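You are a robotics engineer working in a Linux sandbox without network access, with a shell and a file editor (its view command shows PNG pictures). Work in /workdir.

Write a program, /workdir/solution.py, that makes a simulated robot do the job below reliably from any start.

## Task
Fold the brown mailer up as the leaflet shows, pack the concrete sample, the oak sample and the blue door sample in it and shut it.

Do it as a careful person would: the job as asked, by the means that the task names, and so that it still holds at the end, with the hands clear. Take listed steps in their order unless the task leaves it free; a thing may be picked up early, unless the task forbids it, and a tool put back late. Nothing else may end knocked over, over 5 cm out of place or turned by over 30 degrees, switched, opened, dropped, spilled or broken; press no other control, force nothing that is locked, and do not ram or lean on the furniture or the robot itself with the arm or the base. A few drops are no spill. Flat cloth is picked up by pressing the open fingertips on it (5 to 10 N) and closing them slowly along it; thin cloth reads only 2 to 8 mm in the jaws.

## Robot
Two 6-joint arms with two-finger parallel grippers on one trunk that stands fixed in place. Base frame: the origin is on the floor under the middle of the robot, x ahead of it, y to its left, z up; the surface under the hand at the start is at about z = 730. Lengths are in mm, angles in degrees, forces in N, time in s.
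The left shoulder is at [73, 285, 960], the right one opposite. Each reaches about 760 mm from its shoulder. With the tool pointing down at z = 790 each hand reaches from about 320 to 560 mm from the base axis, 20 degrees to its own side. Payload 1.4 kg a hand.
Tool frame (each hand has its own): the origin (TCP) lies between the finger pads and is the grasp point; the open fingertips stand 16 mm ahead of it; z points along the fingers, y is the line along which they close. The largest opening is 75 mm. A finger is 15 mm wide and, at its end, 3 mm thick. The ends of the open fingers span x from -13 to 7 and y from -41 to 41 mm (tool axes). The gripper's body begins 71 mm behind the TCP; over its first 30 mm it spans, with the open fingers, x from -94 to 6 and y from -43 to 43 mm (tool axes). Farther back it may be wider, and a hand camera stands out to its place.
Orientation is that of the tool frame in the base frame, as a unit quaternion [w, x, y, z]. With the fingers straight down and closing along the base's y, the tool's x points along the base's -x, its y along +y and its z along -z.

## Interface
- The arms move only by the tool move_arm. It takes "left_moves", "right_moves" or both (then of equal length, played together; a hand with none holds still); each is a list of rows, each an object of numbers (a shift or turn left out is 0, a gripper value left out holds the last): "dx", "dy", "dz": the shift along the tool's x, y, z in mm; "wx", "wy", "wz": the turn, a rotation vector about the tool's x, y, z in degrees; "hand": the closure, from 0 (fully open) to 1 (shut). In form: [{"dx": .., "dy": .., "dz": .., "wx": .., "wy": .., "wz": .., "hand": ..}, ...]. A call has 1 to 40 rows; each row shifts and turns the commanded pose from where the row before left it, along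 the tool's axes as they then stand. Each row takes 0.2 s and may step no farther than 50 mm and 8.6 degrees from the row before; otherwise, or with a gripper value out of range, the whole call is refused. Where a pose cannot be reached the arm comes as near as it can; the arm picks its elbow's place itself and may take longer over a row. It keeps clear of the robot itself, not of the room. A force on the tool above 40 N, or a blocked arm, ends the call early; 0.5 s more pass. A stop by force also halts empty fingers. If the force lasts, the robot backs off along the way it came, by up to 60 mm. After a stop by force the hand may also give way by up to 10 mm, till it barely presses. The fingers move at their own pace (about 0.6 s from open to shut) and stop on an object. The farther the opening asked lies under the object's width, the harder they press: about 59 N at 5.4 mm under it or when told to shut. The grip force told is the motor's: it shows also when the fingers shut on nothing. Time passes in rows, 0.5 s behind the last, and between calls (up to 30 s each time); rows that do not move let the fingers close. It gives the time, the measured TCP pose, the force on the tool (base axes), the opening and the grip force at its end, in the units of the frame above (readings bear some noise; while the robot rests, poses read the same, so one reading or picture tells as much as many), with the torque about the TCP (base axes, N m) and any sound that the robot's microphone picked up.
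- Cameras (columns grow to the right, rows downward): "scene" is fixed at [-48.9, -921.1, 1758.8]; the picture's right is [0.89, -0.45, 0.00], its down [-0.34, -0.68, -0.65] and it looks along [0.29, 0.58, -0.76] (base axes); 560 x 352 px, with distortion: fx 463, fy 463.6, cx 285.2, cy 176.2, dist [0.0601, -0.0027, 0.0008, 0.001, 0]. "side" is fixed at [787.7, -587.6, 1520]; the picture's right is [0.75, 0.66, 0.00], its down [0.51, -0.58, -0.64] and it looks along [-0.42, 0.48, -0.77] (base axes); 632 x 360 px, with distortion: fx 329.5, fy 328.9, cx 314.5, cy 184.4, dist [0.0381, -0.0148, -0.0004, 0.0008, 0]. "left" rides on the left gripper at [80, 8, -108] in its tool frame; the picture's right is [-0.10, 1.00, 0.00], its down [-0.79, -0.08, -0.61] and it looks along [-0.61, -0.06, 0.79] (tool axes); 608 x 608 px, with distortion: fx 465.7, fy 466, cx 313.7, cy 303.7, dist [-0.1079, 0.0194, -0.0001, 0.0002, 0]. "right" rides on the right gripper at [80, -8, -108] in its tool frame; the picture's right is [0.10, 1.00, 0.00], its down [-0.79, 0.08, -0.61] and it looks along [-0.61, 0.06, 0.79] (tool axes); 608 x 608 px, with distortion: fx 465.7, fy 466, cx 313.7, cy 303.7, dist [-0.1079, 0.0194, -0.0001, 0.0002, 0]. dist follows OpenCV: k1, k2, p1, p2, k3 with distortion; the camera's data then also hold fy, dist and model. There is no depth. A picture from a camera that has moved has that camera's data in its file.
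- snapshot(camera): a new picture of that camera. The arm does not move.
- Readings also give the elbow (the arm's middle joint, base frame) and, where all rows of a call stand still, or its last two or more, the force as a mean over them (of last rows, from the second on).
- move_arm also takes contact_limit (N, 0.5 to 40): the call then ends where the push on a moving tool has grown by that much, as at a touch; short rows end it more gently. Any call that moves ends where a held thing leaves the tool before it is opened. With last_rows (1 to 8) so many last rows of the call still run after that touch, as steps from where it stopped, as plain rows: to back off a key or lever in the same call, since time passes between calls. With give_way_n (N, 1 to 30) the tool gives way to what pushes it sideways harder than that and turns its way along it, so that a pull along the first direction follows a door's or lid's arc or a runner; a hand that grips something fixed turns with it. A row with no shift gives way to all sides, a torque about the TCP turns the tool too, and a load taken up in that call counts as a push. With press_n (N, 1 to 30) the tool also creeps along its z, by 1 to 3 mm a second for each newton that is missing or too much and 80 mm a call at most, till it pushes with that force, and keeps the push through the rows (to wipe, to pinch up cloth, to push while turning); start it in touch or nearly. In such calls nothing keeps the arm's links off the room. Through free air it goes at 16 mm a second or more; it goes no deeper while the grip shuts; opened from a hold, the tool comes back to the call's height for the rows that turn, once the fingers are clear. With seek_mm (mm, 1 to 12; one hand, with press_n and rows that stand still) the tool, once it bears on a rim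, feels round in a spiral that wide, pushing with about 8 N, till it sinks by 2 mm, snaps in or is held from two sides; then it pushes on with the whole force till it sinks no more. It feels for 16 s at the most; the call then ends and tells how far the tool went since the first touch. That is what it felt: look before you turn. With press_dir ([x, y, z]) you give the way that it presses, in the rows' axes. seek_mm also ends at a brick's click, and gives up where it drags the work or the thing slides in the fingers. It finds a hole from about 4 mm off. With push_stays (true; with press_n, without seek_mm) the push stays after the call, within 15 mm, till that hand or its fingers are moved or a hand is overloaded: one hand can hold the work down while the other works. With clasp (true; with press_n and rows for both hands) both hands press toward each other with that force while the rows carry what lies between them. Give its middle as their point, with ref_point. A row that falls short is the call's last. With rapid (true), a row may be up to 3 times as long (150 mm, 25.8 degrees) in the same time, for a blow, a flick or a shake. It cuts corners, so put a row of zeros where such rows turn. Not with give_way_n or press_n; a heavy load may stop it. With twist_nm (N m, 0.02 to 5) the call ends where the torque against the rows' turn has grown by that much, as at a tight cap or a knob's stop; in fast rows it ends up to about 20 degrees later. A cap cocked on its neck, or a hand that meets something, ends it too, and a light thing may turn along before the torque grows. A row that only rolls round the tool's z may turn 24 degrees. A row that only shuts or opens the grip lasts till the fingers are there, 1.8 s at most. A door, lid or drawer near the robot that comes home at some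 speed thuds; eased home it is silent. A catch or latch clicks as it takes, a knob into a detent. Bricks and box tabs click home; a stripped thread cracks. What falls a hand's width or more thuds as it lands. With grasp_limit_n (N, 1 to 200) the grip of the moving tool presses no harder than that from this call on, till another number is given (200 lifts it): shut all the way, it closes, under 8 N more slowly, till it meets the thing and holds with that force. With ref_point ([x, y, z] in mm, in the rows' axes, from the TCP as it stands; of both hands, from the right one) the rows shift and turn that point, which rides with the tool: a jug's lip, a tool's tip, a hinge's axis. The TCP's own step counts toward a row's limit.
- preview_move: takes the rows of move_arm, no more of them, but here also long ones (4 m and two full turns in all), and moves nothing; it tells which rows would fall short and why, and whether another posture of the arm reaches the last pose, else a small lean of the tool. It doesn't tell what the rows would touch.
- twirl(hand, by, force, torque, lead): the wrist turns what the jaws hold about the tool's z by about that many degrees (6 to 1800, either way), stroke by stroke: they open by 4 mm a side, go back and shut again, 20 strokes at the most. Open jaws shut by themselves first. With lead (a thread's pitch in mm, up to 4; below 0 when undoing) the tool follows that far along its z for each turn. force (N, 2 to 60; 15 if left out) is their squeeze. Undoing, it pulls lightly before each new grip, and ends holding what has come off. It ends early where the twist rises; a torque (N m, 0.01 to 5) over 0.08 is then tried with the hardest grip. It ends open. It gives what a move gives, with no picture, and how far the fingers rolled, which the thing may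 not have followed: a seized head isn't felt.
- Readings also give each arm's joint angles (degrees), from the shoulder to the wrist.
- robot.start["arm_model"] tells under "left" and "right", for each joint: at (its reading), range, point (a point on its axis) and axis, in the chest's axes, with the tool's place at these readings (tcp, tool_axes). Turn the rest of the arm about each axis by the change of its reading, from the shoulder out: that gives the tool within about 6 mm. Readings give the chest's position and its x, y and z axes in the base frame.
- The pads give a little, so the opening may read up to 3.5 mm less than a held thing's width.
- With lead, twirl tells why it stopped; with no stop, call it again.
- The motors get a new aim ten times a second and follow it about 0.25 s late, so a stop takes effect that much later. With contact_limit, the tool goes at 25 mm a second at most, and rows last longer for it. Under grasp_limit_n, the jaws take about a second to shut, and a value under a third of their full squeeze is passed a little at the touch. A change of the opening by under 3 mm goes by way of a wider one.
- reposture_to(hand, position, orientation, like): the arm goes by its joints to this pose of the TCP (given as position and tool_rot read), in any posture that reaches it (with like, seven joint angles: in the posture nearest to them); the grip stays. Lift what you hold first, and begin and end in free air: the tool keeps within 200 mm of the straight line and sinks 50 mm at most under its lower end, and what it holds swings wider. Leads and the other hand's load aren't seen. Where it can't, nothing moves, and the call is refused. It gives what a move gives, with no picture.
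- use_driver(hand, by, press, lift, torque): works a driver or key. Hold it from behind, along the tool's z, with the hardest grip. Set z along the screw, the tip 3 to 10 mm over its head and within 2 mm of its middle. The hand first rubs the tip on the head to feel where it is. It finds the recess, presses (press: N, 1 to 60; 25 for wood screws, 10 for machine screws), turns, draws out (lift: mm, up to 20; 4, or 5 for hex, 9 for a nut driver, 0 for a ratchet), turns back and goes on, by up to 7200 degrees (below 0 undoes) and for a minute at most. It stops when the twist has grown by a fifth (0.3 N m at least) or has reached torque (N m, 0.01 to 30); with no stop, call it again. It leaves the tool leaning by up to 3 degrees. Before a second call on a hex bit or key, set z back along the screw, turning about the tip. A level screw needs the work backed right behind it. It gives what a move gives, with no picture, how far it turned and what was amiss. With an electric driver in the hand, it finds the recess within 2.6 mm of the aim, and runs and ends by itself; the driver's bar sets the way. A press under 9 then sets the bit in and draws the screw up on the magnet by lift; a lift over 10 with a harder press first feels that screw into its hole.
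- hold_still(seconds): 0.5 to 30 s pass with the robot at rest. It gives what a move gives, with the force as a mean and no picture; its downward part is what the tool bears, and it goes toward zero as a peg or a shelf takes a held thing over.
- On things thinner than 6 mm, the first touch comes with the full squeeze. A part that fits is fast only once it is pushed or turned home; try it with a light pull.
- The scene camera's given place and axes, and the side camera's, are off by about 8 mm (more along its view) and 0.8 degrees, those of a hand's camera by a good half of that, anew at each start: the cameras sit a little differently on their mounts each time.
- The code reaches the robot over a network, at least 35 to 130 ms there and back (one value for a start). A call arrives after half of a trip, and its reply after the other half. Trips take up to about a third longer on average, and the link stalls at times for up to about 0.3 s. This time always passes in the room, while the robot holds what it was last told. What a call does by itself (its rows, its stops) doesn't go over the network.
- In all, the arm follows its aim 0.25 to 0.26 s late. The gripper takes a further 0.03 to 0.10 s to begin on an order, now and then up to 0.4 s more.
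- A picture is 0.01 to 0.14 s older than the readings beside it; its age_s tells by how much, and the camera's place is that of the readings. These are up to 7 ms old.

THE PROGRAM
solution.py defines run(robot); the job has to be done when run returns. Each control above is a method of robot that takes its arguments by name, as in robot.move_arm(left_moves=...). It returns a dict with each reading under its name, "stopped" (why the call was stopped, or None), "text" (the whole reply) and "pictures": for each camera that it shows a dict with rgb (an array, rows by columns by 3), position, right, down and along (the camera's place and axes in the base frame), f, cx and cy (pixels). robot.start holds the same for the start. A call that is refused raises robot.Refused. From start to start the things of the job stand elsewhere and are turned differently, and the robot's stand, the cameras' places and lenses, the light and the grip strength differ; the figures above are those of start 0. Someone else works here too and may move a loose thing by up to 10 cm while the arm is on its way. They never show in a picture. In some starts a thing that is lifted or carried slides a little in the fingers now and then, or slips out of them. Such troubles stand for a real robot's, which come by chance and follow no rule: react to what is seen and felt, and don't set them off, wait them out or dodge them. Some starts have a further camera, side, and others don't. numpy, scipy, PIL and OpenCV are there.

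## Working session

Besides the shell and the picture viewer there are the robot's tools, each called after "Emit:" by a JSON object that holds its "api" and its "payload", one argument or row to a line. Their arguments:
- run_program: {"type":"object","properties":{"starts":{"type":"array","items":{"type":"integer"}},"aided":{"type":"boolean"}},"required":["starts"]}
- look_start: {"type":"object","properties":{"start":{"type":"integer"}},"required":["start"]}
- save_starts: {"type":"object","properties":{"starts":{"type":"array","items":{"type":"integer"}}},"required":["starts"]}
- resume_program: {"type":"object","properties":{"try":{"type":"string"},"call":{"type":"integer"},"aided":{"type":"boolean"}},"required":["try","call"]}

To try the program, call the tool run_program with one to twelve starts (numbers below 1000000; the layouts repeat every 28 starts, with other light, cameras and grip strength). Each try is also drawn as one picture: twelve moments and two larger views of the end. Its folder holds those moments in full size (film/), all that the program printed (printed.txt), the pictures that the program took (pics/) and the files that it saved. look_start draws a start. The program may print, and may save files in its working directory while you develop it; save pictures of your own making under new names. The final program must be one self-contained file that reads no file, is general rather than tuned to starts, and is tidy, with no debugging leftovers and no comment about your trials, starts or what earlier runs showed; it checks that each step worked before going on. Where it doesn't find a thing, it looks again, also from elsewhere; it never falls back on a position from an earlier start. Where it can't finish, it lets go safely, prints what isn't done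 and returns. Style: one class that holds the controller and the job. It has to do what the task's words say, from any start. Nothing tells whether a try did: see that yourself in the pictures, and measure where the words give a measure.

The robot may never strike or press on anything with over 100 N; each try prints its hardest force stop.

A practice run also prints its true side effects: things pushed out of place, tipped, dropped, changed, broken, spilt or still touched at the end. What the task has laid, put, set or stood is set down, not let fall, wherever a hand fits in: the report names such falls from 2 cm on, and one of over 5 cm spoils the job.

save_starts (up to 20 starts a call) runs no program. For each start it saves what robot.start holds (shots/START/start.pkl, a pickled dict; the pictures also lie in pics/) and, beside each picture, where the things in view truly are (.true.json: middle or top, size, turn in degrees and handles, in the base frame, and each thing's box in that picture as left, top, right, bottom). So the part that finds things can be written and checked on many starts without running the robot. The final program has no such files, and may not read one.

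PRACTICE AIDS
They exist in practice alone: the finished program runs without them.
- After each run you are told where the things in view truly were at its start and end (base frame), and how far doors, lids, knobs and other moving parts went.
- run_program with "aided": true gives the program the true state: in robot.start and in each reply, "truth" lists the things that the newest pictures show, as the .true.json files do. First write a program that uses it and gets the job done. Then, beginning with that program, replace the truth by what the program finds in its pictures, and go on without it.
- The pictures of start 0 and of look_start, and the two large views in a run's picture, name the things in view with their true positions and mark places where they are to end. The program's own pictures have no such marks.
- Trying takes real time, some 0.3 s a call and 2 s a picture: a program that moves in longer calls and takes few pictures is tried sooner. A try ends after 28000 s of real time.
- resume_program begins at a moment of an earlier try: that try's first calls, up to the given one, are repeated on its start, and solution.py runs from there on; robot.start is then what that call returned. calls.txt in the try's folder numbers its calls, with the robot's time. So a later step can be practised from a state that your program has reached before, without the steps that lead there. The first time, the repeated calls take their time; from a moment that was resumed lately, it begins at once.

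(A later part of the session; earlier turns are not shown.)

```bash
cd /workdir/dev && cat core.py model.py plan.py
```

```text
import re
from contextlib import suppress
from itertools import product

import cv2
import numpy as np
from scipy.ndimage import map_coordinates
from scipy.spatial.distance import cdist
from scipy.spatial.transform import Rotation

HANDS = ("left", "right")
JOINTS = [0, 1, 3, 4, 5, 6]
TABLE = 730.0
CARD = 3.0
TIP = np.array([0.0, 0.0, 16.0])
CAMERA = np.array([80.0, 0.0, -108.0])
EX, EY, EZ = np.eye(3)


def unit(v):
    v = np.asarray(v, float)
    return v / np.linalg.norm(v)


def limited(v, most):
    return v * min(1, most / (np.linalg.norm(v) + 1e-9))


def rot(axis, degrees):
    x, y, z = axis
    k = np.array([[0, -z, y], [z, 0, -x], [-y, x, 0]])
    a = np.radians(degrees)
    return np.eye(3) + np.sin(a) * k + (1 - np.cos(a)) * (k @ k)


def from_rotvec(v):
    angle = np.linalg.norm(v)
    return rot(np.asarray(v) / angle, angle) if angle > 1e-12 else np.eye(3)


def to_rotvec(m):
    v = np.array([m[2, 1] - m[1, 2], m[0, 2] - m[2, 0], m[1, 0] - m[0, 1]]) / 2
    s, c = np.linalg.norm(v), (np.trace(m) - 1) / 2
    if c < -0.9:
        return np.degrees(Rotation.from_matrix(m).as_rotvec())
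    return np.degrees(v * (np.arctan2(s, c) / s if s > 1e-12 else 1.0))


def from_quat(q):
    return Rotation.from_quat([q[1], q[2], q[3], q[0]]).as_matrix()


def nearest_rotation(m):
    u, _, v = np.linalg.svd(m)
    return u @ v


def tool_axes(z, x):
    """The tool orientation whose fingers point along z, with the camera's side toward x."""
    z = unit(z)
    x = unit(np.asarray(x, float) - z * np.dot(x, z))
    return np.column_stack([x, np.cross(z, x), z])


def leaning(toward_x, toward_y, camera):
    """Fingers down, their ends leaning by these angles, with the camera's side at this bearing."""
    z = unit([np.tan(np.radians(toward_x)), np.tan(np.radians(toward_y)), -1])
    side = rot(EZ, camera) @ EX
    return tool_axes(z, side - (z - EZ) * (z @ side) / (1 - z[2]))


def wrap(degrees):
    return (degrees + 180) % 360 - 180


def cross(a, b):
    return np.stack([a[..., 1] * b[..., 2] - a[..., 2] * b[..., 1],
                     a[..., 2] * b[..., 0] - a[..., 0] * b[..., 2],
                     a[..., 0] * b[..., 1] - a[..., 1] * b[..., 0]], -1)


# Errors of an arm: joint zeros (6), camera turn and shift (3, 3), base turn and shift (3, 3),
# joint give per N m of weight (6).
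ERROR_MEAN = np.r_[np.zeros(18), 0, 0.035, 0.015, 0.3, 0.45, 0.1]
ERROR_SPREAD = np.r_[0.6, 0.8, 0.7, 2.0, 2.0, 3.0, [0.4] * 3, [3.5] * 3, 0.5, 1.0, 0.1, [15.0] * 3,
                     0.001, 0.015, 0.02, 0.15, 0.25, 0.1]
PLAY = np.array([0, 0, 0, 0.11, 0.1, 0.05])
SOFTNESS = 1 / np.array([5.0, 5.3, 6.0, 0.32, 0.23, 0.19])
LINK_KG = np.array([1.3, 0.9, 0.45, 0.4, 0.65])


def make_arm(model, chest):
    """The arm's model. Its elbow is kept from stretching fully."""
    axes, ranges = np.array(model["axis"])[JOINTS], np.array(model["range"], float)[JOINTS]
    ranges[2, 0] += 14
    return dict(at=np.array(model["at"])[JOINTS], range=ranges,
                point=np.array(model["point"])[JOINTS] + chest,
                axis=axes / np.linalg.norm(axes, axis=1)[:, None],
                tcp=np.array(model["tcp"]) + chest,
                tool=nearest_rotation(np.array(model["tool_axes"]).T), error=ERROR_MEAN.copy())


def forward(arm, q):
    """TCP, tool axes, joint points and joint axes as the motors would read them."""
    turn, shift = np.eye(3), np.zeros(3)
    points, axes = np.empty((6, 3)), np.empty((6, 3))
    for k in range(6):
        points[k], axes[k] = turn @ arm["point"][k] + shift, turn @ arm["axis"][k]
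        turn = turn @ rot(arm["axis"][k], q[k] - arm["at"][k])
        shift = points[k] - turn @ arm["point"][k]
    return turn @ arm["tcp"] + shift, turn @ arm["tool"], points, axes


def weight_torque(tcp, tool, points, axes):
    centres = np.vstack([(points[1:4] + points[2:5]) / 2, points[5], tcp + tool @ [-40, 0, -95]])
    torque = np.zeros(6)
    for k, (kg, centre) in enumerate(zip(LINK_KG, centres)):
        arm, axis = centre - points[:k + 2], axes[:k + 2]
        torque[:k + 2] -= 9.81e-3 * kg * (axis[:, 0] * arm[:, 1] - axis[:, 1] * arm[:, 0])
    return torque


def true_forward(arm, q, error=None):
    """As forward, but where the arm really is."""
    e = arm["error"] if error is None else error
    torque = weight_torque(*forward(arm, q))
    tcp, tool, points, axes = forward(arm, q + e[:6] + e[18:24] * torque + PLAY * np.tanh(torque / 0.03))
    turn = from_rotvec(e[12:15])
    shift = arm["point"][0] + e[15:18] - turn @ arm["point"][0]
    return turn @ tcp + shift, turn @ tool, points @ turn.T + shift, axes @ turn.T


# Balls that cover a hand: their middles in the tool's axes, from the shut fingertips, and their radii.
HAND_BALLS = np.array([[1, 0, -6, 6], [-7, 0, -22, 14], [-17, 0, -45, 23], [-55, 0, -70, 25],
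                       [-18, 22, -93, 28], [-18, -22, -93, 28], [-70, 22, -93, 28], [-70, -22, -93, 28],
                       [-44, 0, -135, 33], [-44, 0, -182, 38], [15, 0, -132, 14], [45, 0, -132, 14],
                       [86, 0, -131, 26], *([x, y, -90, 12] for x in (-86, -2) for y in (-42, 42))], float)


def balls(points, radius):
    return np.c_[points, np.broadcast_to(radius, len(points))]


def hand_balls(tip, tool):
    return balls(HAND_BALLS[:, :3] @ tool.T + tip, HAND_BALLS[:, 3])


def arm_balls(arm, q):
    """Balls (x, y, z, radius) that cover the hand, the forearm and the upper arm."""
    tcp, tool, points, _ = true_forward(arm, q)
    steps = np.linspace(0, 1, 5)[:, None]
    fore = np.vstack([points[2] + (points[3] - points[2]) * steps, points[4]])
    upper = np.vstack([points[0], points[1] + (points[2] - points[1]) * steps[:4]])
    return hand_balls(tcp + tool @ TIP, tool), balls(fore, 42), balls(upper, 42)


def gaps(these, others):
    """How far each ball stays from the nearest of the others."""
    return (cdist(these[:, :3], others[:, :3]) - others[:, 3]).min(1) - these[:, 3]


def own_gaps(fingers, fore, upper):
    """How far a hand stays from its upper arm, and the hand and forearm from the plate that the arms stand on."""
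    x, _, z, radius = np.vstack([fingers, fore]).T
    return np.r_[gaps(fingers, upper), np.hypot(np.maximum(x - 163, 0), np.maximum(np.abs(z - 835) - 32, 0)) - radius]


def inverse(arm, tcp, tool, seed, model=true_forward, steps=40):
    """Joint readings that bring the tool to a pose, and what is left over in mm."""
    q = np.array(seed, float)
    low, high = arm["range"][:, 0] + 1.5, arm["range"][:, 1] - 1.5
    for _ in range(steps):
        at, axes_now, points, axes = model(arm, q)
        miss = np.r_[tcp - at, 120 * np.radians(to_rotvec(tool @ axes_now.T))]
        if np.linalg.norm(miss) < 0.05:
            break
        jac, free = np.vstack([cross(axes, at - points).T, 120 * axes.T]), np.ones(6, bool)
        while True:
            step = np.degrees(np.linalg.solve((jac * free).T @ (jac * free) + 30 * np.eye(6), (jac * free).T @ miss))
            stuck = free & (((q <= low) & (step < 0)) | ((q >= high) & (step > 0)))
            if not stuck.any():
                break
            free &= ~stuck
        if np.abs(step).max() < 0.002:
            break
        q = np.clip(q + step * min(1, 25 / np.abs(step).max()), low, high)
    return q, np.linalg.norm(miss)


def make_camera(picture):
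    return dict(rgb=picture.get("rgb"), at=np.array(picture["position"], float),
                axes=nearest_rotation(np.column_stack([picture["right"], picture["down"], picture["along"]])),
                f=np.array([picture["f"], picture.get("fy", picture["f"])]),
                c=np.array([picture["cx"], picture["cy"]]),
                dist=np.array(picture.get("dist", np.zeros(5)), float))


def project(cam, points):
    local = (np.asarray(points, float) - cam["at"]) @ cam["axes"]
    depth = np.maximum(local[..., 2], 0.25 * np.hypot(local[..., 0], local[..., 1]) + 1e-3)
    x, y = local[..., 0] / depth, local[..., 1] / depth
    k1, k2, p1, p2, k3 = cam["dist"]
    r2 = np.minimum(x * x + y * y, 1.8)
    gain = 1 + r2 * (k1 + r2 * (k2 + r2 * k3))
    return np.stack([x * gain + 2 * p1 * x * y + p2 * (r2 + 2 * x * x),
                     y * gain + p1 * (r2 + 2 * y * y) + 2 * p2 * x * y], -1) * cam["f"] + cam["c"]


def rays(cam, pixels):
    k = np.array([[cam["f"][0], 0, cam["c"][0]], [0, cam["f"][1], cam["c"][1]], [0, 0, 1]])
    flat = cv2.undistortPoints(np.asarray(pixels, float).reshape(-1, 1, 2), k, cam["dist"]).reshape(-1, 2)
    return np.c_[flat, np.ones(len(flat))] @ cam["axes"].T


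def on_level(cam, pixels, z):
    ray = rays(cam, pixels)
    return cam["at"] + ray * ((z - cam["at"][2]) / ray[:, 2])[:, None]


def moved(cam, x, about=None):
    turn = from_rotvec(x[:3])
    about = cam["at"] if about is None else about
    return dict(cam, axes=turn @ cam["axes"], at=about + turn @ (cam["at"] - about) + x[3:6])


# The blank, in its own frame: x from the floor's middle toward the lid, y to the left, z up from the table.
# Each panel: parent, a point on its crease, the crease's axis, and its outline while flat.
HINGE_Z = CARD / 2


def blank_panels():
    def both(half):
        return half + [(x, -y) for x, y in reversed(half)]

    panels = {
        "floor": (None, (0, 0), None, both([(-61.5, 103.4), (61.5, 103.4)])),
        "front": ("floor", (-61.5, 0), EY, both([(-123.3, 1), (-126.5, 7.8), (-134.2, 11), (-134.2, 100),
                                                 (-61.5, 100)])),
        "back": ("floor", (61.5, 0), -EY, both([(61.5, 100), (134.3, 100)])),
        "lid": ("back", (134.3, 0), -EY, both([(134.3, 92.5), (254, 92.5)])),
        "tuck": ("lid", (254, 0), -EY, both([(254, 87.2), (296, 87.2), (308, 84), (316.5, 75.5), (319.7, 64)])),
    }
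    ear = [(64.5, 100), (64.5, 152.4), (68.2, 156.4), (116.8, 156.4), (129.8, 131.9), (131.8, 100)]
    for side, s in (("left", 1), ("right", -1)):
        for name, parent, y, outline in (
                ("front ear", "front", 100, [(-x, y) for x, y in reversed(ear)]),
                ("back ear", "back", 100, ear),
                ("outer", "floor", 103.4, [(-62.6, 103.4), (-62.6, 176.2), (62.6, 176.2), (62.6, 103.4)]),
                ("top", side + " outer", 176.3, [(-58.6, 176.3), (-58.4, 183.3), (58.4, 183.3), (58.6, 176.3)]),
                ("inner", side + " top", 183.3, [(-58.4, 183.3), (-55.7, 252.9), (55.7, 252.9), (58.4, 183.3)]),
                ("wing", "lid", 92.5, [(136.5, 92.5), (137, 100.4), (148.8, 122.9), (165, 139.9), (186.5, 155.4),
                                       (224.3, 155.4), (246, 92.5)])):
            panels[side + " " + name] = (parent, (0, s * y), s * EX, [(x, s * y) for x, y in outline][::s])
    return {name: dict(parent=parent, point=np.array([*point, HINGE_Z]), axis=axis, outline=np.array(outline, float))
            for name, (parent, point, axis, outline) in panels.items()}


PANELS = blank_panels()


def panel_frames(angles):
    """Turn and shift of each panel, in the blank's frame, for these crease angles."""
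    frames = {}
    for name, panel in PANELS.items():
        if panel["parent"] is None:
            frames[name] = np.eye(3), np.zeros(3)
        else:
            turn, shift = frames[panel["parent"]]
            fold = turn @ rot(panel["axis"], angles.get(name, 0.0))
            frames[name] = fold, turn @ panel["point"] + shift - fold @ panel["point"]
    return frames


def box_frame(pose):
    return rot(EZ, pose[2]), np.array([pose[0], pose[1], TABLE])


def placed(points, pose, folds):
    """Points given for each panel of the flat blank, in the base frame."""
    turn, shift = box_frame(pose)
    return np.concatenate([points[name] @ r.T + t for name, (r, t) in panel_frames(folds).items()]) @ turn.T + shift


def depth_in(outline, point):
    return cv2.pointPolygonTest(outline.astype(np.float32), (float(point[0]), float(point[1])), True)


def on_blank(point, margin=0.0):
    return any(depth_in(panel["outline"], point) > -margin for panel in PANELS.values())


def sides(outline):
    return zip(outline, np.roll(outline, -1, 0))


def rim_points(outline, step):
    return np.array([[*(a + (b - a) * u), HINGE_Z] for a, b in sides(outline)
                     for u in np.linspace(0, 1, int(np.linalg.norm(b - a) / step) + 1, endpoint=False)])


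def cover_points(outline, step=11.0):
    low, high = outline.min(0) + step, outline.max(0)
    within = [(x, y, HINGE_Z) for x in np.arange(low[0], high[0], step) for y in np.arange(low[1], high[1], step)
              if depth_in(outline, (x, y)) > step / 2]
    return np.array([*rim_points(outline, step), *within])


def edge_points(outline, step=4.0):
    """Points along a panel's edges, each with one a little farther on and one on the panel's inner face."""
    points = []
    for a, b in sides(outline):
        length = np.linalg.norm(b - a)
        along = np.array([*(b - a) / length, 0])
        for u in np.linspace(2.5, length - 2.5, int(length / step) if length >= 9 else 0):
            point = np.array([*a, HINGE_Z]) + u * along
            on_tab = abs(point[1]) > 250 and 18 < abs(point[0]) < 47
            if not on_tab:
                points.append([point, point + along, point + HINGE_Z * EZ])
    return np.array(points)


def flat_rim():
    """Points on the flat blank's outline, with their outward normals."""
    edges = np.concatenate(list(EDGES.values()))
    normals = cross(EZ, edges[:, 1] - edges[:, 0])
    free = [not on_blank(point, 1.5) for point in edges[:, 0] + 5 * normals]
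    return edges[free, 2], normals[free]


COVER = {name: cover_points(panel["outline"]) for name, panel in PANELS.items()}
OUTLINES = {name: rim_points(panel["outline"], 40) for name, panel in PANELS.items()}
OUTLINE_ENDS = np.cumsum([len(points) for points in OUTLINES.values()])[:-1]
EDGES = {name: edge_points(panel["outline"]) for name, panel in PANELS.items()}
RIM, RIM_NORMALS = flat_rim()
SAMPLE = np.array([[x, y, z] for z in (16, 0) for x, y in ((37.5, 24), (-37.5, 24), (-37.5, -24), (37.5, -24))])
SAMPLE_COLOURS = {"concrete": "grey", "oak": "card", "blue": "blue"}


def sample_corners(pose, grown=(0, 0)):
    turn, shift = box_frame(pose)
    return (SAMPLE + np.sign(SAMPLE) * [*grown, 0]) @ turn.T + shift




# ---- the plan. A lean is the fingers' tilt toward the box's x and y, and the bearing of the camera's side.
NO_PUSH = np.zeros(3)
SHUT, OPEN = 0.0, 75.0
OTHER = {"left": "right", "right": "left"}
SIGN = {"left": 1, "right": -1}
# The joint postures from which the hands' cameras watch the box, and those from which the left one scans the bench.
LOOKOUTS = {"left": np.array([37.0, -8, 90, 77, 84, -16]), "right": np.array([-6.0, -17, 97, 84, 72, -57])}
BENCH_VIEWS = np.array([[40.0, -10, 110, 80, 90, 45], [20, -20, 115, 75, 110, 85], [5, -20, 80, 80, 65, 100],
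                        [0, -20, 115, 75, 90, -100], [-15, -20, 90, 75, 85, -100], [30, 5, 75, 70, 85, 0]])
# Where the box stands for each part of the work, and the circles that it sweeps meanwhile.
STATIONS = {"flat": (392, -90, -97), "back": (410, -65, -70), "right back ear": (440, -100, -29),
            "left back ear": (440, -100, 27), "sides": (430, -130, 0), "packing": (385, -40, 0)}
SWEPT = (((440, -100), 275), ((385, -145), 286))
BLANK_MIDDLE = np.array([55.0, 0.0, 0.0])
PRESS_SPOTS = np.array([[x, y, CARD + 2] for x in range(-120, 311, 20) for y in range(-240, 241, 20)
                        if all(on_blank((x + dx, y + dy), 3) for dx in (-12, 12) for dy in (-12, 12))], float)
TIP_CORNERS = np.array([[x, s * y, z] for x, y, z in ((6.5, 2.5, 0), (-3, 2.5, 0), (-12, 3.5, -5)) for s in (1, -1)])
# Card springs back, so each crease is bent far past square and held there for some seconds.
DWELL = 5.0
# The ears in turn: the station, the ear's side and wall, and the lean of the hand that holds the blank.
EARS = (("right back ear", "right", "back", (18, -15, 240)), ("right back ear", "left", "front", (5, 10, 120)),
        ("left back ear", "right", "front", (5, -10, 210)), ("left back ear", "left", "back", (5, 10, 120)))
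# An ear's sweep: its angle, the angle that its wall gives way to, and the hand's lean for each ear.
EAR_SWEEP = ((0, 78), (25, 82), (55, 84), (75, 83), (95, 81), (125, 76), (143, 74), (156, 72.5))
EAR_LEANS = {
    "right back ear": [(-24, 40, 165), (0, 42, 150), (16, 40, 135), (24, 34, 120), (32, 32, 120), (40, 32, 120),
                       (45, 30, 120), (47, 29, 120)],
    "left back ear": [(-24, -48, 165), (0, -50, 180), (24, -56, 180), (44, -55, 180), (48, -42, 165), (42, -34, 140),
                      (40, -36, 124), (37, -34, 115)],
    "right front ear": [(24, 24, 105), (20, 20, 105), (14, 16, 105), (10, 16, 105), (8, 16, 105), (4, 16, 105),
                        (2, 16, 105), (0, 16, 105)],
}
EAR_LEANS["left front ear"] = [(x, -y, 360 - camera) for x, y, camera in EAR_LEANS["right front ear"]]
# A side's roll: the angles of its outer wall, top and inner wall, how far up the inner wall the leading fingertip
# lies, its push and its x, the hand's lean along and across the box, and the y of the trailing fingertip.
ROLL_SWEEP = ((3, 8, 14, 56, 0, 0, 20, 48, 0), (25, 9, 18, 56, 0, 4, 30, 48, 0), (50, 9, 20, 48, 1, 8, 38, 48, 0),
              (72, 8, 18, 34, 2, 10, 42, 46, 0), (88, 8, 18, 26, 2, 12, 42, 44, 104),
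              (90, 25, 22, 26, 4, 12, 42, 42, 110), (90, 52, 24, 30, 4, 12, 42, 38, 105),
              (90, 78, 26, 36, 4, 12, 40, 30, 101), (90, 88, 36, 42, 3, 12, 40, 20, 102),
              (90, 90, 55, 48, 1, 12, 40, 8, 104), (90, 90, 70, 52, 0, 12, 40, 0, 108))
# The angles of the finished tray's creases, and where its card stands while it is packed.
TRAY = {"front": 86, "back": 87, "lid": -5}
SIDE_WALL = {side: {f"{side} {part}": angle for part, angle in (("outer", 90), ("top", 83), ("inner", 97),
                                                                ("front ear", 90), ("back ear", 90))} for side in HANDS}
OPEN_BOX = balls(placed(COVER, STATIONS["packing"], {**TRAY, **SIDE_WALL["left"], **SIDE_WALL["right"]}), 0)
# A wing's sweep: its angle, how far out the fingertips touch it, and the hand's lean along and across the box.
WING_SWEEP = ((0, 47, 6, -42), (25, 48, 6, -40), (50, 49, 6, -34), (75, 48, 10, -28), (100, 46, 16, -26),
              (125, 46, 26, -26), (150, 46, 40, -26), (174, 46, 48, -30))
# The lid's sweep: the angles of the lid and the tuck flap, how far down the flap the leading fingertip lies, the
# hand's lean, how far the trailing finger stays off the lid, and the push along the box and down.
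LID_SWEEP = ((20, 68, 42, 24, 18, 1, 1), (33, 90, 40, 22, 12, 1.5, 2), (44, 109, 38, 22, 6, 2.5, 3),
             (53, 114, 36, 22, 1, 2, 3), (64, 113, 32, 16, -1, 0, 3.5), (73, 107, 25, 10, -2, -2, 4.5),
             (79, 99, 18, 7, -2, -3.5, 5.5))
# The lean of the fingers along a sample as it goes into the box, and where across the box each in turn is set down.
PACKING_LEAN = 28
SLOTS = (-37, 35, -2.7)
# Samples that are set aside at these distances leave room for each other.
PARKING_X = (360, 456, 552)
# Here the left hand can grasp a sample however it is turned.
HANDY = (410, 140)


def raised(pose, by):
    return pose[0] + by * EZ, pose[1], NO_PUSH


def backed(pose, by):
    return pose[0] - by * pose[1][:, 2], pose[1], NO_PUSH


def panel_point(panel, point, folds):
    turn, shift = panel_frames(folds)[panel]
    return turn @ point + shift


def face_point(panel, xy, folds, lean, gap=0.0):
    """Where the shut fingertips stand when they touch a panel's outer face at a place."""
    turn, shift = panel_frames(folds)[panel]
    normal = turn[:, 2]
    return turn @ [*xy, 0] + shift - normal * ((TIP_CORNERS @ leaning(*lean).T @ normal).max() + gap)


def grasp_pose(place, style, z=TABLE):
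    """The pose of the fingertips round a sample, for a style: the end they come from, their lean and their tilt."""
    end, lean, tilt = style
    turn = rot(EZ, place[2] + end)
    return np.array([*place[:2], z + 6]) + turn @ [3, 0, 0], turn @ rot(EX, tilt) @ leaning(lean, 0, 180), NO_PUSH


def room_to_work(place):
    """How far a sample stays from where the blank will pass."""
    corners = sample_corners(place)[:4, :2]
    return min(np.linalg.norm(corners - centre, axis=1).min() - radius for centre, radius in SWEPT)


def footprint(place, grown):
    return paint(MAP.shape[:2], [cells(sample_corners(place, grown)[:4])]) > 0
```

```bash
cd /workdir/dev && cat ctl.py
```

```text
class Setback(Exception):
    """A move or a step did not go as planned."""


class MailerJob:
    """Poses are the fingertips' place and the tool's axes, with the force to push with. Boxes are x, y, heading."""

    def __init__(self, robot):
        self.robot = robot
        self.now = dict(robot.start)
        chest = np.array(robot.start["chest position"])
        self.arms = {h: make_arm(robot.start["arm_model"][h], chest) for h in HANDS}
        self.command = {h: self.read_pose(h) for h in HANDS}
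        self.aim = {h: self.joints(h) for h in HANDS}
        self.strain = {h: np.zeros(6) for h in HANDS}
        self.push = {h: NO_PUSH for h in HANDS}
        self.opening = {h: OPEN for h in HANDS}
        self.clicks = 0
        self.sights, self.blank_poses = [], []
        self.box = np.zeros(3)
        self.folds = self.former = {name: 0.0 for name in PANELS if name != "floor"}
        self.backdrop = {h: 0 for h in HANDS}
        self.samples, self.packed, self.lost_over_box = {}, [], set()
        self.failed_grasps = dict.fromkeys(SAMPLE_COLOURS, 0)
        self.locked, self.lid_gap = set(), np.inf
        self.free = np.zeros(MAP.shape[:2])

    # ---- readings
    def joints(self, hand):
        return np.array(self.now[hand + "_joint angles"])[JOINTS]

    def read_pose(self, hand):
        return np.array(self.now[hand + "_position"], float), from_quat(self.now[hand + "_tool_rot"])

    def tip_at(self, hand, q):
        tcp, tool = true_forward(self.arms[hand], q)[:2]
        return tcp + tool @ TIP, tool, NO_PUSH

    def tip_pose(self, hand):
        return self.tip_at(hand, self.aim[hand] - self.strain[hand])

    def height_over(self, hand, pose):
        return self.tip_at(hand, self.joints(hand))[0][2] - pose[0][2]

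    def picture(self, camera):
        reply = self.robot.snapshot(camera=camera)
        self.now.update(reply)
        return read_colours(make_camera(reply["pictures"][camera]))

    def true_camera(self, hand, q, cam, error):
        read, read_axes = forward(self.arms[hand], q)[:2]
        true, true_axes = true_forward(self.arms[hand], q, error)[:2]
        return dict(cam, at=true + true_axes @ (read_axes.T @ (cam["at"] - read) + error[9:12]),
                    axes=true_axes @ from_rotvec(error[6:9]) @ read_axes.T @ cam["axes"])

    def view(self, hand):
        cam = self.picture(hand)
        return self.true_camera(hand, self.joints(hand), cam, self.arms[hand]["error"])

    # ---- motion
    def play(self, paths, openings=None, carrying=False, **options):
        """Send one row for each joint posture in the paths, rounded as the robot rounds them."""
        count, first = max(len(path) for path in paths.values()), 0
        while first < count:
            rows = {hand: [] for hand in paths}
            for i in range(first, min(first + 40, count)):
                for hand, path in paths.items():
                    self.aim[hand] = path[min(i, len(path) - 1)]
                    tcp, tool = forward(self.arms[hand], self.aim[hand])[:2]
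                    last, last_tool = self.command[hand]
                    shift, turn = np.round(last_tool.T @ (tcp - last), 1), np.round(to_rotvec(last_tool.T @ tool), 2)
                    rows[hand].append(dict(zip(("dx", "dy", "dz", "wx", "wy", "wz"), map(float, (*shift, *turn)))))
                    self.command[hand] = last + last_tool @ shift, last_tool @ from_rotvec(turn)
                    if openings is not None:
                        self.opening[hand] = float(np.take(openings, i, mode="clip"))
                        rows[hand][-1]["hand"] = 1 - self.opening[hand] / OPEN
            try:
                self.now.update(self.robot.move_arm(**{h + "_moves": r for h, r in rows.items()}, **options))
                stop = self.now["stopped"] or "a pose was out of reach" * ("out of reach" in self.now["text"])
            except self.robot.Refused as refusal:
                stop = str(refusal)
            self.clicks += self.now["text"].count("click")
            row = re.search(r"row (\d+)", stop)
            if "left the tool" in stop and row and not carrying:
                first += max(int(row.group(1)), 1)
                for hand, path in paths.items():
                    self.synchronise(hand, path[min(first, len(path)) - 1])
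            elif stop:
                self.log("STOP", stop, *re.findall(r".*out of reach.*", self.now["text"]))  # dev
                for hand in paths:
                    self.strain[hand], self.push[hand] = np.zeros(6), NO_PUSH
                    self.synchronise(hand, self.joints(hand))
                raise Setback(stop)
            else:
                first += 40

    def synchronise(self, hand, q):
        """Make the commanded pose known exactly, by a move to a posture or to a pose a little higher."""
        arm = self.arms[hand]
        here, tool = forward(arm, q)[:2]
        self.aim[hand], self.command[hand] = q, (here, tool)
        turn = np.roll(Rotation.from_matrix(tool).as_quat(), 1).tolist()
        for tcp in (here, here + [0, 0, 8], here + [12, 0, 12], here - 25 * tool[:, 2]):
            like = inverse(arm, tcp, tool, q, forward)[0]
            try:
                self.now.update(self.robot.reposture_to(hand=hand, position=tcp.tolist(), orientation=turn,
                                                        like=np.insert(like, 2, 0).tolist()))
            except self.robot.Refused:
                continue
            self.aim[hand], self.command[hand] = like, (tcp, tool)
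            return

    def wait(self, seconds):
        self.now.update(self.robot.hold_still(seconds=seconds))

    def solve(self, hand, pose, seed=None):
        arm = self.arms[hand]
        return inverse(arm, pose[0] - pose[1] @ TIP, pose[1], arm["at"] if seed is None else seed)

    def ease(self, hand, pose):
        """How far a pose stays from the joints' limits and from the robot itself, in degrees or mm."""
        arm = self.arms[hand]
        q, miss = self.solve(hand, pose)
        return min(np.abs(arm["range"] - q[:, None]).min(), q[2] - 25, own_gaps(*arm_balls(arm, q)).min()) - miss

    def joint_path(self, hand, start, goal, step=40.0, turn=7.5):
        poses = [forward(self.arms[hand], q)[:2] for q in np.linspace(start, goal, 9)]
        need = max(max(np.linalg.norm(a[0] - b[0]) / step, np.linalg.norm(to_rotvec(a[1].T @ b[1])) / turn)
                   for a, b in zip(poses, poses[1:]))
        return list(np.linspace(start, goal, int(8 * need) + 2)[1:])

    def tip_path(self, hand, way, step=30.0):
        """Joint postures that carry the fingertips straight through poses. The soft joints are strained to push."""
        arm, q = self.arms[hand], self.aim[hand]
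        rest, path = q - self.strain[hand], []
        for (tip, tool, push), (next_tip, next_tool, next_push) in zip([(*self.tip_pose(hand)[:2], self.push[hand]), *way], way):
            spin = to_rotvec(tool.T @ next_tool)
            count = int(max(np.linalg.norm(next_tip - tip) / step, np.linalg.norm(spin) / 7,
                            np.linalg.norm(next_push - push) / 4) * 0.999) + 1
            for u in np.arange(1, count + 1) / count:
                place = tip + (next_tip - tip) * u
                rest, miss = self.solve(hand, (place, tool @ from_rotvec(spin * u)), rest)
                if miss > 3: self.log("MISS", hand, np.round(place), round(miss, 1), np.round(rest))  # dev
                points, axes = true_forward(arm, rest)[2:]
                torque = cross(axes, place - points) @ (push + (next_push - push) * u) / 1000
                self.strain[hand] = torque * (SOFTNESS + arm["error"][18:24])
                path += self.joint_path(hand, q, rest + self.strain[hand], 48.0, 8.3)
                q = path[-1]
        self.aim[hand], self.push[hand] = q, way[-1][2]
        return path

    def stroke(self, hand, way, opening=None, step=12.0, **options):
        self.play({hand: self.tip_path(hand, way, step)}, opening, **options)

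    def glide(self, hand, knots, step=9.0):
        """Pass through poses while the jaws go to the openings given with them, by steps of more than 3 mm."""
        path, openings = [], [self.opening[hand]]
        for pose, opening in knots:
            part = self.tip_path(hand, [pose], step)
            stages = np.clip(int(abs(opening - openings[-1]) / 3.3), 1, len(part))
            share = np.ceil(np.arange(1, len(part) + 1) * stages / len(part)) / stages
            openings += list(np.clip(openings[-1] + (opening - openings[-1]) * share, SHUT, OPEN))
            path += part
        self.play({hand: path}, openings[1:])

    def lacking(self, hand, axes=(1, 1, 1)):
        """The further push that would bring the fingertips to where they are meant to be, along these axes."""
        arm, q = self.arms[hand], self.joints(hand)
        give = arm["error"][18:24]
        tcp, tool, points, joint_axes = true_forward(arm, q - (self.aim[hand] - q) * give / SOFTNESS)
        tip = tcp + tool @ TIP
        levers = cross(joint_axes, tip - points)
        compliance = levers.T @ (levers * np.radians(SOFTNESS + give)[:, None]) / 1000
        return np.linalg.solve(compliance, (self.tip_pose(hand)[0] - tip) * axes)

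    def steer(self, hand, knots, step=6.0, most=9.0):
        """Glide from pose to pose, and push harder or softer so that the fingertips keep to them."""
        extra = NO_PUSH
        for (tip, tool, push), opening in knots:
            self.glide(hand, [((tip, tool, push + extra), opening)], step)
            extra = limited(extra + 0.8 * self.lacking(hand), most)

    def route(self, hand, goal):
        """Joint postures that lead to a posture, clear of the card, the robot and what stands round the work."""
        arm, start, other = self.arms[hand], self.aim[hand], OTHER[hand]
        card = np.vstack([placed(COVER, self.box, folds) for folds in (self.folds, self.former)])
        things = np.vstack([balls(card[card[:, 2] > TABLE + 6], 0),
                            np.vstack(arm_balls(self.arms[other], self.aim[other] - self.strain[other])) + [0, 0, 0, 45]])
        low = np.maximum(arm["range"][:, 0] + [5, 5, 18, 5, 10, 5], np.minimum(start, goal) - [20, 35, 35, 35, 35, 35])
        high = np.minimum(arm["range"][:, 1] - [5, 5, 10, 5, 10, 5], np.maximum(start, goal) + [20, 35, 35, 35, 35, 35])

        def room(q):
            fingers, fore, upper = arm_balls(arm, q)
            x, y, z, radius = np.vstack([fingers, fore]).T
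            return np.r_[gaps(np.c_[x, y, z, radius], things), own_gaps(fingers, fore, upper), z - radius - TABLE - 18,
                         0.3 * (np.maximum(z - 960, np.minimum(250 - y, 640 - x)) - radius) + 14]

        def judge(vias):
            knots, crowding, length = [start, *vias, goal], 0.0, 0.0
            for a, b in zip(knots, knots[1:]):
                span = np.abs((b - a) * [1.5, 1.5, 1.3, 1, 0.7, 0.4]).max()
                length += np.linalg.norm(b - a)
                for q in np.linspace(b, a, int(span / 5) + 1, endpoint=False):
                    crowding += np.maximum(wanted - room(q), 0).max() ** 2
            return crowding + 0.1 * length, crowding, vias

        def higher(q, by):
            tcp, tool = true_forward(arm, q)[:2]
            return np.clip(inverse(arm, tcp + by * EZ, tool, q, steps=8)[0], low, high)

        wanted = np.minimum(np.minimum(room(start), room(goal)) - 2, 20)
        cost, crowding, vias = judge([])
        if crowding > 15:
            cost, crowding, vias = min((judge([higher(start, a), higher(goal, b)])
                                        for a, b in ((60, 60), (160, 60), (60, 160), (200, 200))), key=lambda v: v[0])
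        chance = np.random.default_rng(0)
        for _ in range(250):
            if crowding <= 15:
                break
            shake = chance.normal(0, chance.choice([3, 8, 20]), (2, 6)) * (chance.random((2, 1)) < 0.7)
            trial = judge(list(np.clip(vias + shake, low, high)))
            if trial[0] < cost:
                cost, crowding, vias = trial
        if crowding > 15: self.log("CROWDED", hand, round(crowding))  # dev
        knots = [start, *vias, goal]
        return [q for a, b in zip(knots, knots[1:]) for q in self.joint_path(hand, a, b)]

    def fly(self, hand, pose, opening):
        goal, miss = self.solve(hand, pose)
        if miss > 3: self.log("MISS fly", hand, np.round(pose[0]), round(miss, 1), np.round(goal))  # dev
        if miss > 15:
            raise Setback("a place is out of reach")
        self.play({hand: self.route(hand, goal)}, opening)

    def watch_from(self, hand, q):
        """Go to a posture, and open the jaws at the end so that the camera sees between them."""
        if np.abs(self.aim[hand] - q).max() > 0.5:
            path = self.route(hand, q) + [q]
            self.play({hand: path}, [self.opening[hand]] * (len(path) - 4) + [OPEN])

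    def park(self, hands=HANDS):
        for hand in sorted(hands, key=lambda hand: -self.tip_pose(hand)[0][2]):
            if np.abs(self.aim[hand] - LOOKOUTS[hand]).max() > 0.5:
                with suppress(Setback):
                    self.watch_from(hand, LOOKOUTS[hand])
                self.watch_from(hand, LOOKOUTS[hand])
                self.synchronise(hand, LOOKOUTS[hand])

    def lift_off(self, hands, by=70.0):
        self.play({h: self.tip_path(h, [backed(self.tip_pose(h), back) for back in (0, 8, by)]) for h in hands})

    def let_go(self, hand, opening=30.0):
        self.stroke(hand, [self.tip_pose(hand)])
        self.stroke(hand, [self.tip_pose(hand)], opening, grasp_limit_n=200)
        self.lift_off([hand], 95)

    # ---- calibration
    def sight(self, hand):
        """Note where a hand's camera stands to the flat blank, and fit the arms' errors anew."""
        cam = self.picture(hand)
        q = self.joints(hand)
        seen, information, agree = place_camera(self.true_camera(hand, q, cam, self.arms[hand]["error"]),
                                                self.blank_poses[-1], (5.0, 40.0))
        self.log("sight", hand, agree)  # dev
        if agree < 60:
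            return
        turn, shift = box_frame(self.blank_poses[-1])
        both = np.kron(np.eye(2), turn)
        points, axes = forward(self.arms[hand], q)[2:]
        jitter = 0.06 * np.vstack([axes.T, np.radians(cross(axes, cam["at"] - points)).T])
        noise = 0.8 * np.linalg.inv(information + 1e-4 * np.eye(6)) + jitter @ jitter.T
        self.sights.append(dict(hand=hand, q=q, cam=dict(at=cam["at"], axes=cam["axes"]), pose=len(self.blank_poses) - 1,
                                at=turn.T @ (seen["at"] - shift), axes=turn.T @ seen["axes"],
                                whiten=np.linalg.inv(np.linalg.cholesky(both.T @ noise @ both))))
        self.calibrate()

    def sight_miss(self, sight, x):
        cam = self.true_camera(sight["hand"], sight["q"], sight["cam"], x[:24])
        turn, shift = box_frame(x[24:])
        return sight["whiten"] @ np.r_[to_rotvec(turn.T @ cam["axes"] @ sight["axes"].T),
                                       turn.T @ (cam["at"] - shift) - sight["at"]]

    def calibrate(self):
        """Fit both arms' errors and the blank's poses to all sights so far."""
        x = np.r_[self.arms["left"]["error"], self.arms["right"]["error"], np.ravel(self.blank_poses)]
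        mean = np.r_[ERROR_MEAN, ERROR_MEAN, np.ravel(self.blank_poses)]
        weight = 1 / np.r_[ERROR_SPREAD, ERROR_SPREAD, np.tile([50, 50, 20], len(self.blank_poses))] ** 2
        for trusted in (np.inf, 6.0, 6.0):
            terms = [(np.arange(24) + 24 * i, lambda e, arm=self.arms[h]: (true_forward(arm, arm["at"], e)[0] - arm["tcp"]) / 4)
                     for i, h in enumerate(HANDS)]
            terms += [(np.r_[np.arange(24) + 24 * HANDS.index(s["hand"]), 48 + 3 * s["pose"] + np.arange(3)],
                       lambda y, s=s: self.sight_miss(s, y)) for s in self.sights]
            normal, pull, misses = np.diag(weight), weight * (x - mean), []
            for used, miss in terms:
                error, jac = jacobian(miss, x[used])
                misses.append(np.linalg.norm(error) + 1e-9)
                trust = min(1.0, trusted / misses[-1]) ** 2
                normal[np.ix_(used, used)] += trust * jac.T @ jac
                pull[used] += trust * jac.T @ error
            x = x - np.linalg.solve(normal, pull)
        self.arms["left"]["error"], self.arms["right"]["error"] = x[:24], x[24:48]
        self.blank_poses = list(x[48:].reshape(-1, 3))
        self.box = self.blank_poses[-1]
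        self.misses = misses  # dev

    def sight_posture(self, hand, roll, chance):
        """A posture like those of the work, from which the camera sees much of the blank's rim."""
        turn, shift = box_frame(self.box)
        for _ in range(400):
            tip = chance.uniform((280, -330, 785), (520, 60, 885))
            out = tip - self.arms[hand]["point"][0]
            tool = (rot(EZ, np.degrees(np.arctan2(out[1], out[0]))) @ rot(EY, chance.uniform(-45, 10))
                    @ rot(EX, chance.uniform(-30, 30)) @ leaning(0, 0, 180 + roll))
            x, y, z = ((RIM @ turn.T + shift - tip) @ tool + TIP - CAMERA).T
            shown = (-x > 0.12 * z) & (-x < 1.2 * z) & (np.abs(y) < 0.5 * np.hypot(x, z))
            if shown.sum() > 130 and self.ease(hand, (tip, tool)) > 8:
                return self.solve(hand, (tip, tool))[0]
        return LOOKOUTS[hand]

    def take_sights(self, rolls):
        """Sight the blank from many postures. If it has moved meanwhile, do so again."""
        chance = np.random.default_rng(len(self.sights))
        for _ in range(3):
            kept = len(self.sights), len(self.blank_poses), [self.arms[h]["error"] for h in HANDS]
            self.blank_poses.append(self.box)
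            for hand in HANDS:
                self.sight(hand)
            for hand in HANDS:
                for roll in rolls:
                    self.watch_from(hand, self.sight_posture(hand, roll, chance))
                    self.sight(hand)
                self.park([hand])
            self.blank_poses.append(self.box)
            for hand in HANDS:
                self.sight(hand)
            counts = [sum(s["hand"] == h for s in self.sights[kept[0]:]) for h in HANDS]
            self.log("sights", counts, np.array(self.misses), *self.blank_poses)  # dev
            if np.linalg.norm(self.blank_poses[-1] - self.blank_poses[-2]) < 6 and min(counts) >= len(rolls):
                return
            del self.sights[kept[0]:], self.blank_poses[kept[1]:]
            self.arms["left"]["error"], self.arms["right"]["error"] = kept[2]
            self.find_blank()
        raise Setback("the hands' cameras could not be placed on the blank")

    # ---- looking
    def find_blank(self):
        bias = -9.0 * (np.linalg.norm(MAP - (400, -150), axis=2) > 400)
        for view in (LOOKOUTS["left"], *BENCH_VIEWS[::-1]):
            self.watch_from("left", view)
            cams = [self.view("left"), self.view("right"), self.picture("scene")]
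            self.park()
            self.box, shows = max((search_blank([cam], np.arange(-180, 180, 5), bias) for cam in cams), key=lambda f: f[1])
            self.log("blank", self.box, round(shows, 2))  # dev
            if shows > 0.8:
                return
        raise Setback("the flat mailer is not in sight")

    def note_backdrop(self):
        """Note what else looks like card from the lookouts."""
        for hand in HANDS:
            cam = self.view(hand)
            beside = 1 - grow(box_mask(cam, placed(OUTLINES, self.box, self.folds)), 14)
            self.backdrop[hand] = grow((cam["card"] > 0.4) * beside, 5)

    def look(self, hoped=None, hands=HANDS):
        """Go to the lookouts and fit the box to the pictures. Creases that were just worked start from hoped angles.

        If it fits badly, take new pictures and let it stand elsewhere, then also let all its creases go."""
        hoped = {**{wall: self.folds[wall] for wall in ("front", "back") if self.folds[wall] > 50}, **(hoped or {})}
        self.former, self.folds = self.folds, {**self.folds, **hoped}
        self.park(hands)
        fits = []
        for loose, doubt in ((hoped, 1.0), (hoped, 1.3), (self.folds, 2.0)):
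            cams = [self.view(hand) for hand in hands]
            cams = [dict(cam, card=cam["card"] * (1 - self.backdrop[hand])) for hand, cam in zip(hands, cams)]
            self.keep(cams, hoped, hands)  # dev
            fit = rough_box(cams, self.box, self.folds, {name: self.former[name] for name in loose}, roam=bool(fits))
            fit = fine_box(cams, *fit, loose)
            fits.append((doubt * max(misfit(cam, *fit) for cam in cams), *fit))
            if fits[-1][0] < 0.045:
                break
        error, self.box, self.folds = min(fits, key=lambda fit: fit[0])
        self.former = self.folds
        self.compare(np.array([100 * fit[0] for fit in fits]), hoped)  # dev
        if error > 0.4:
            raise Setback("the mailer is not in sight")
```

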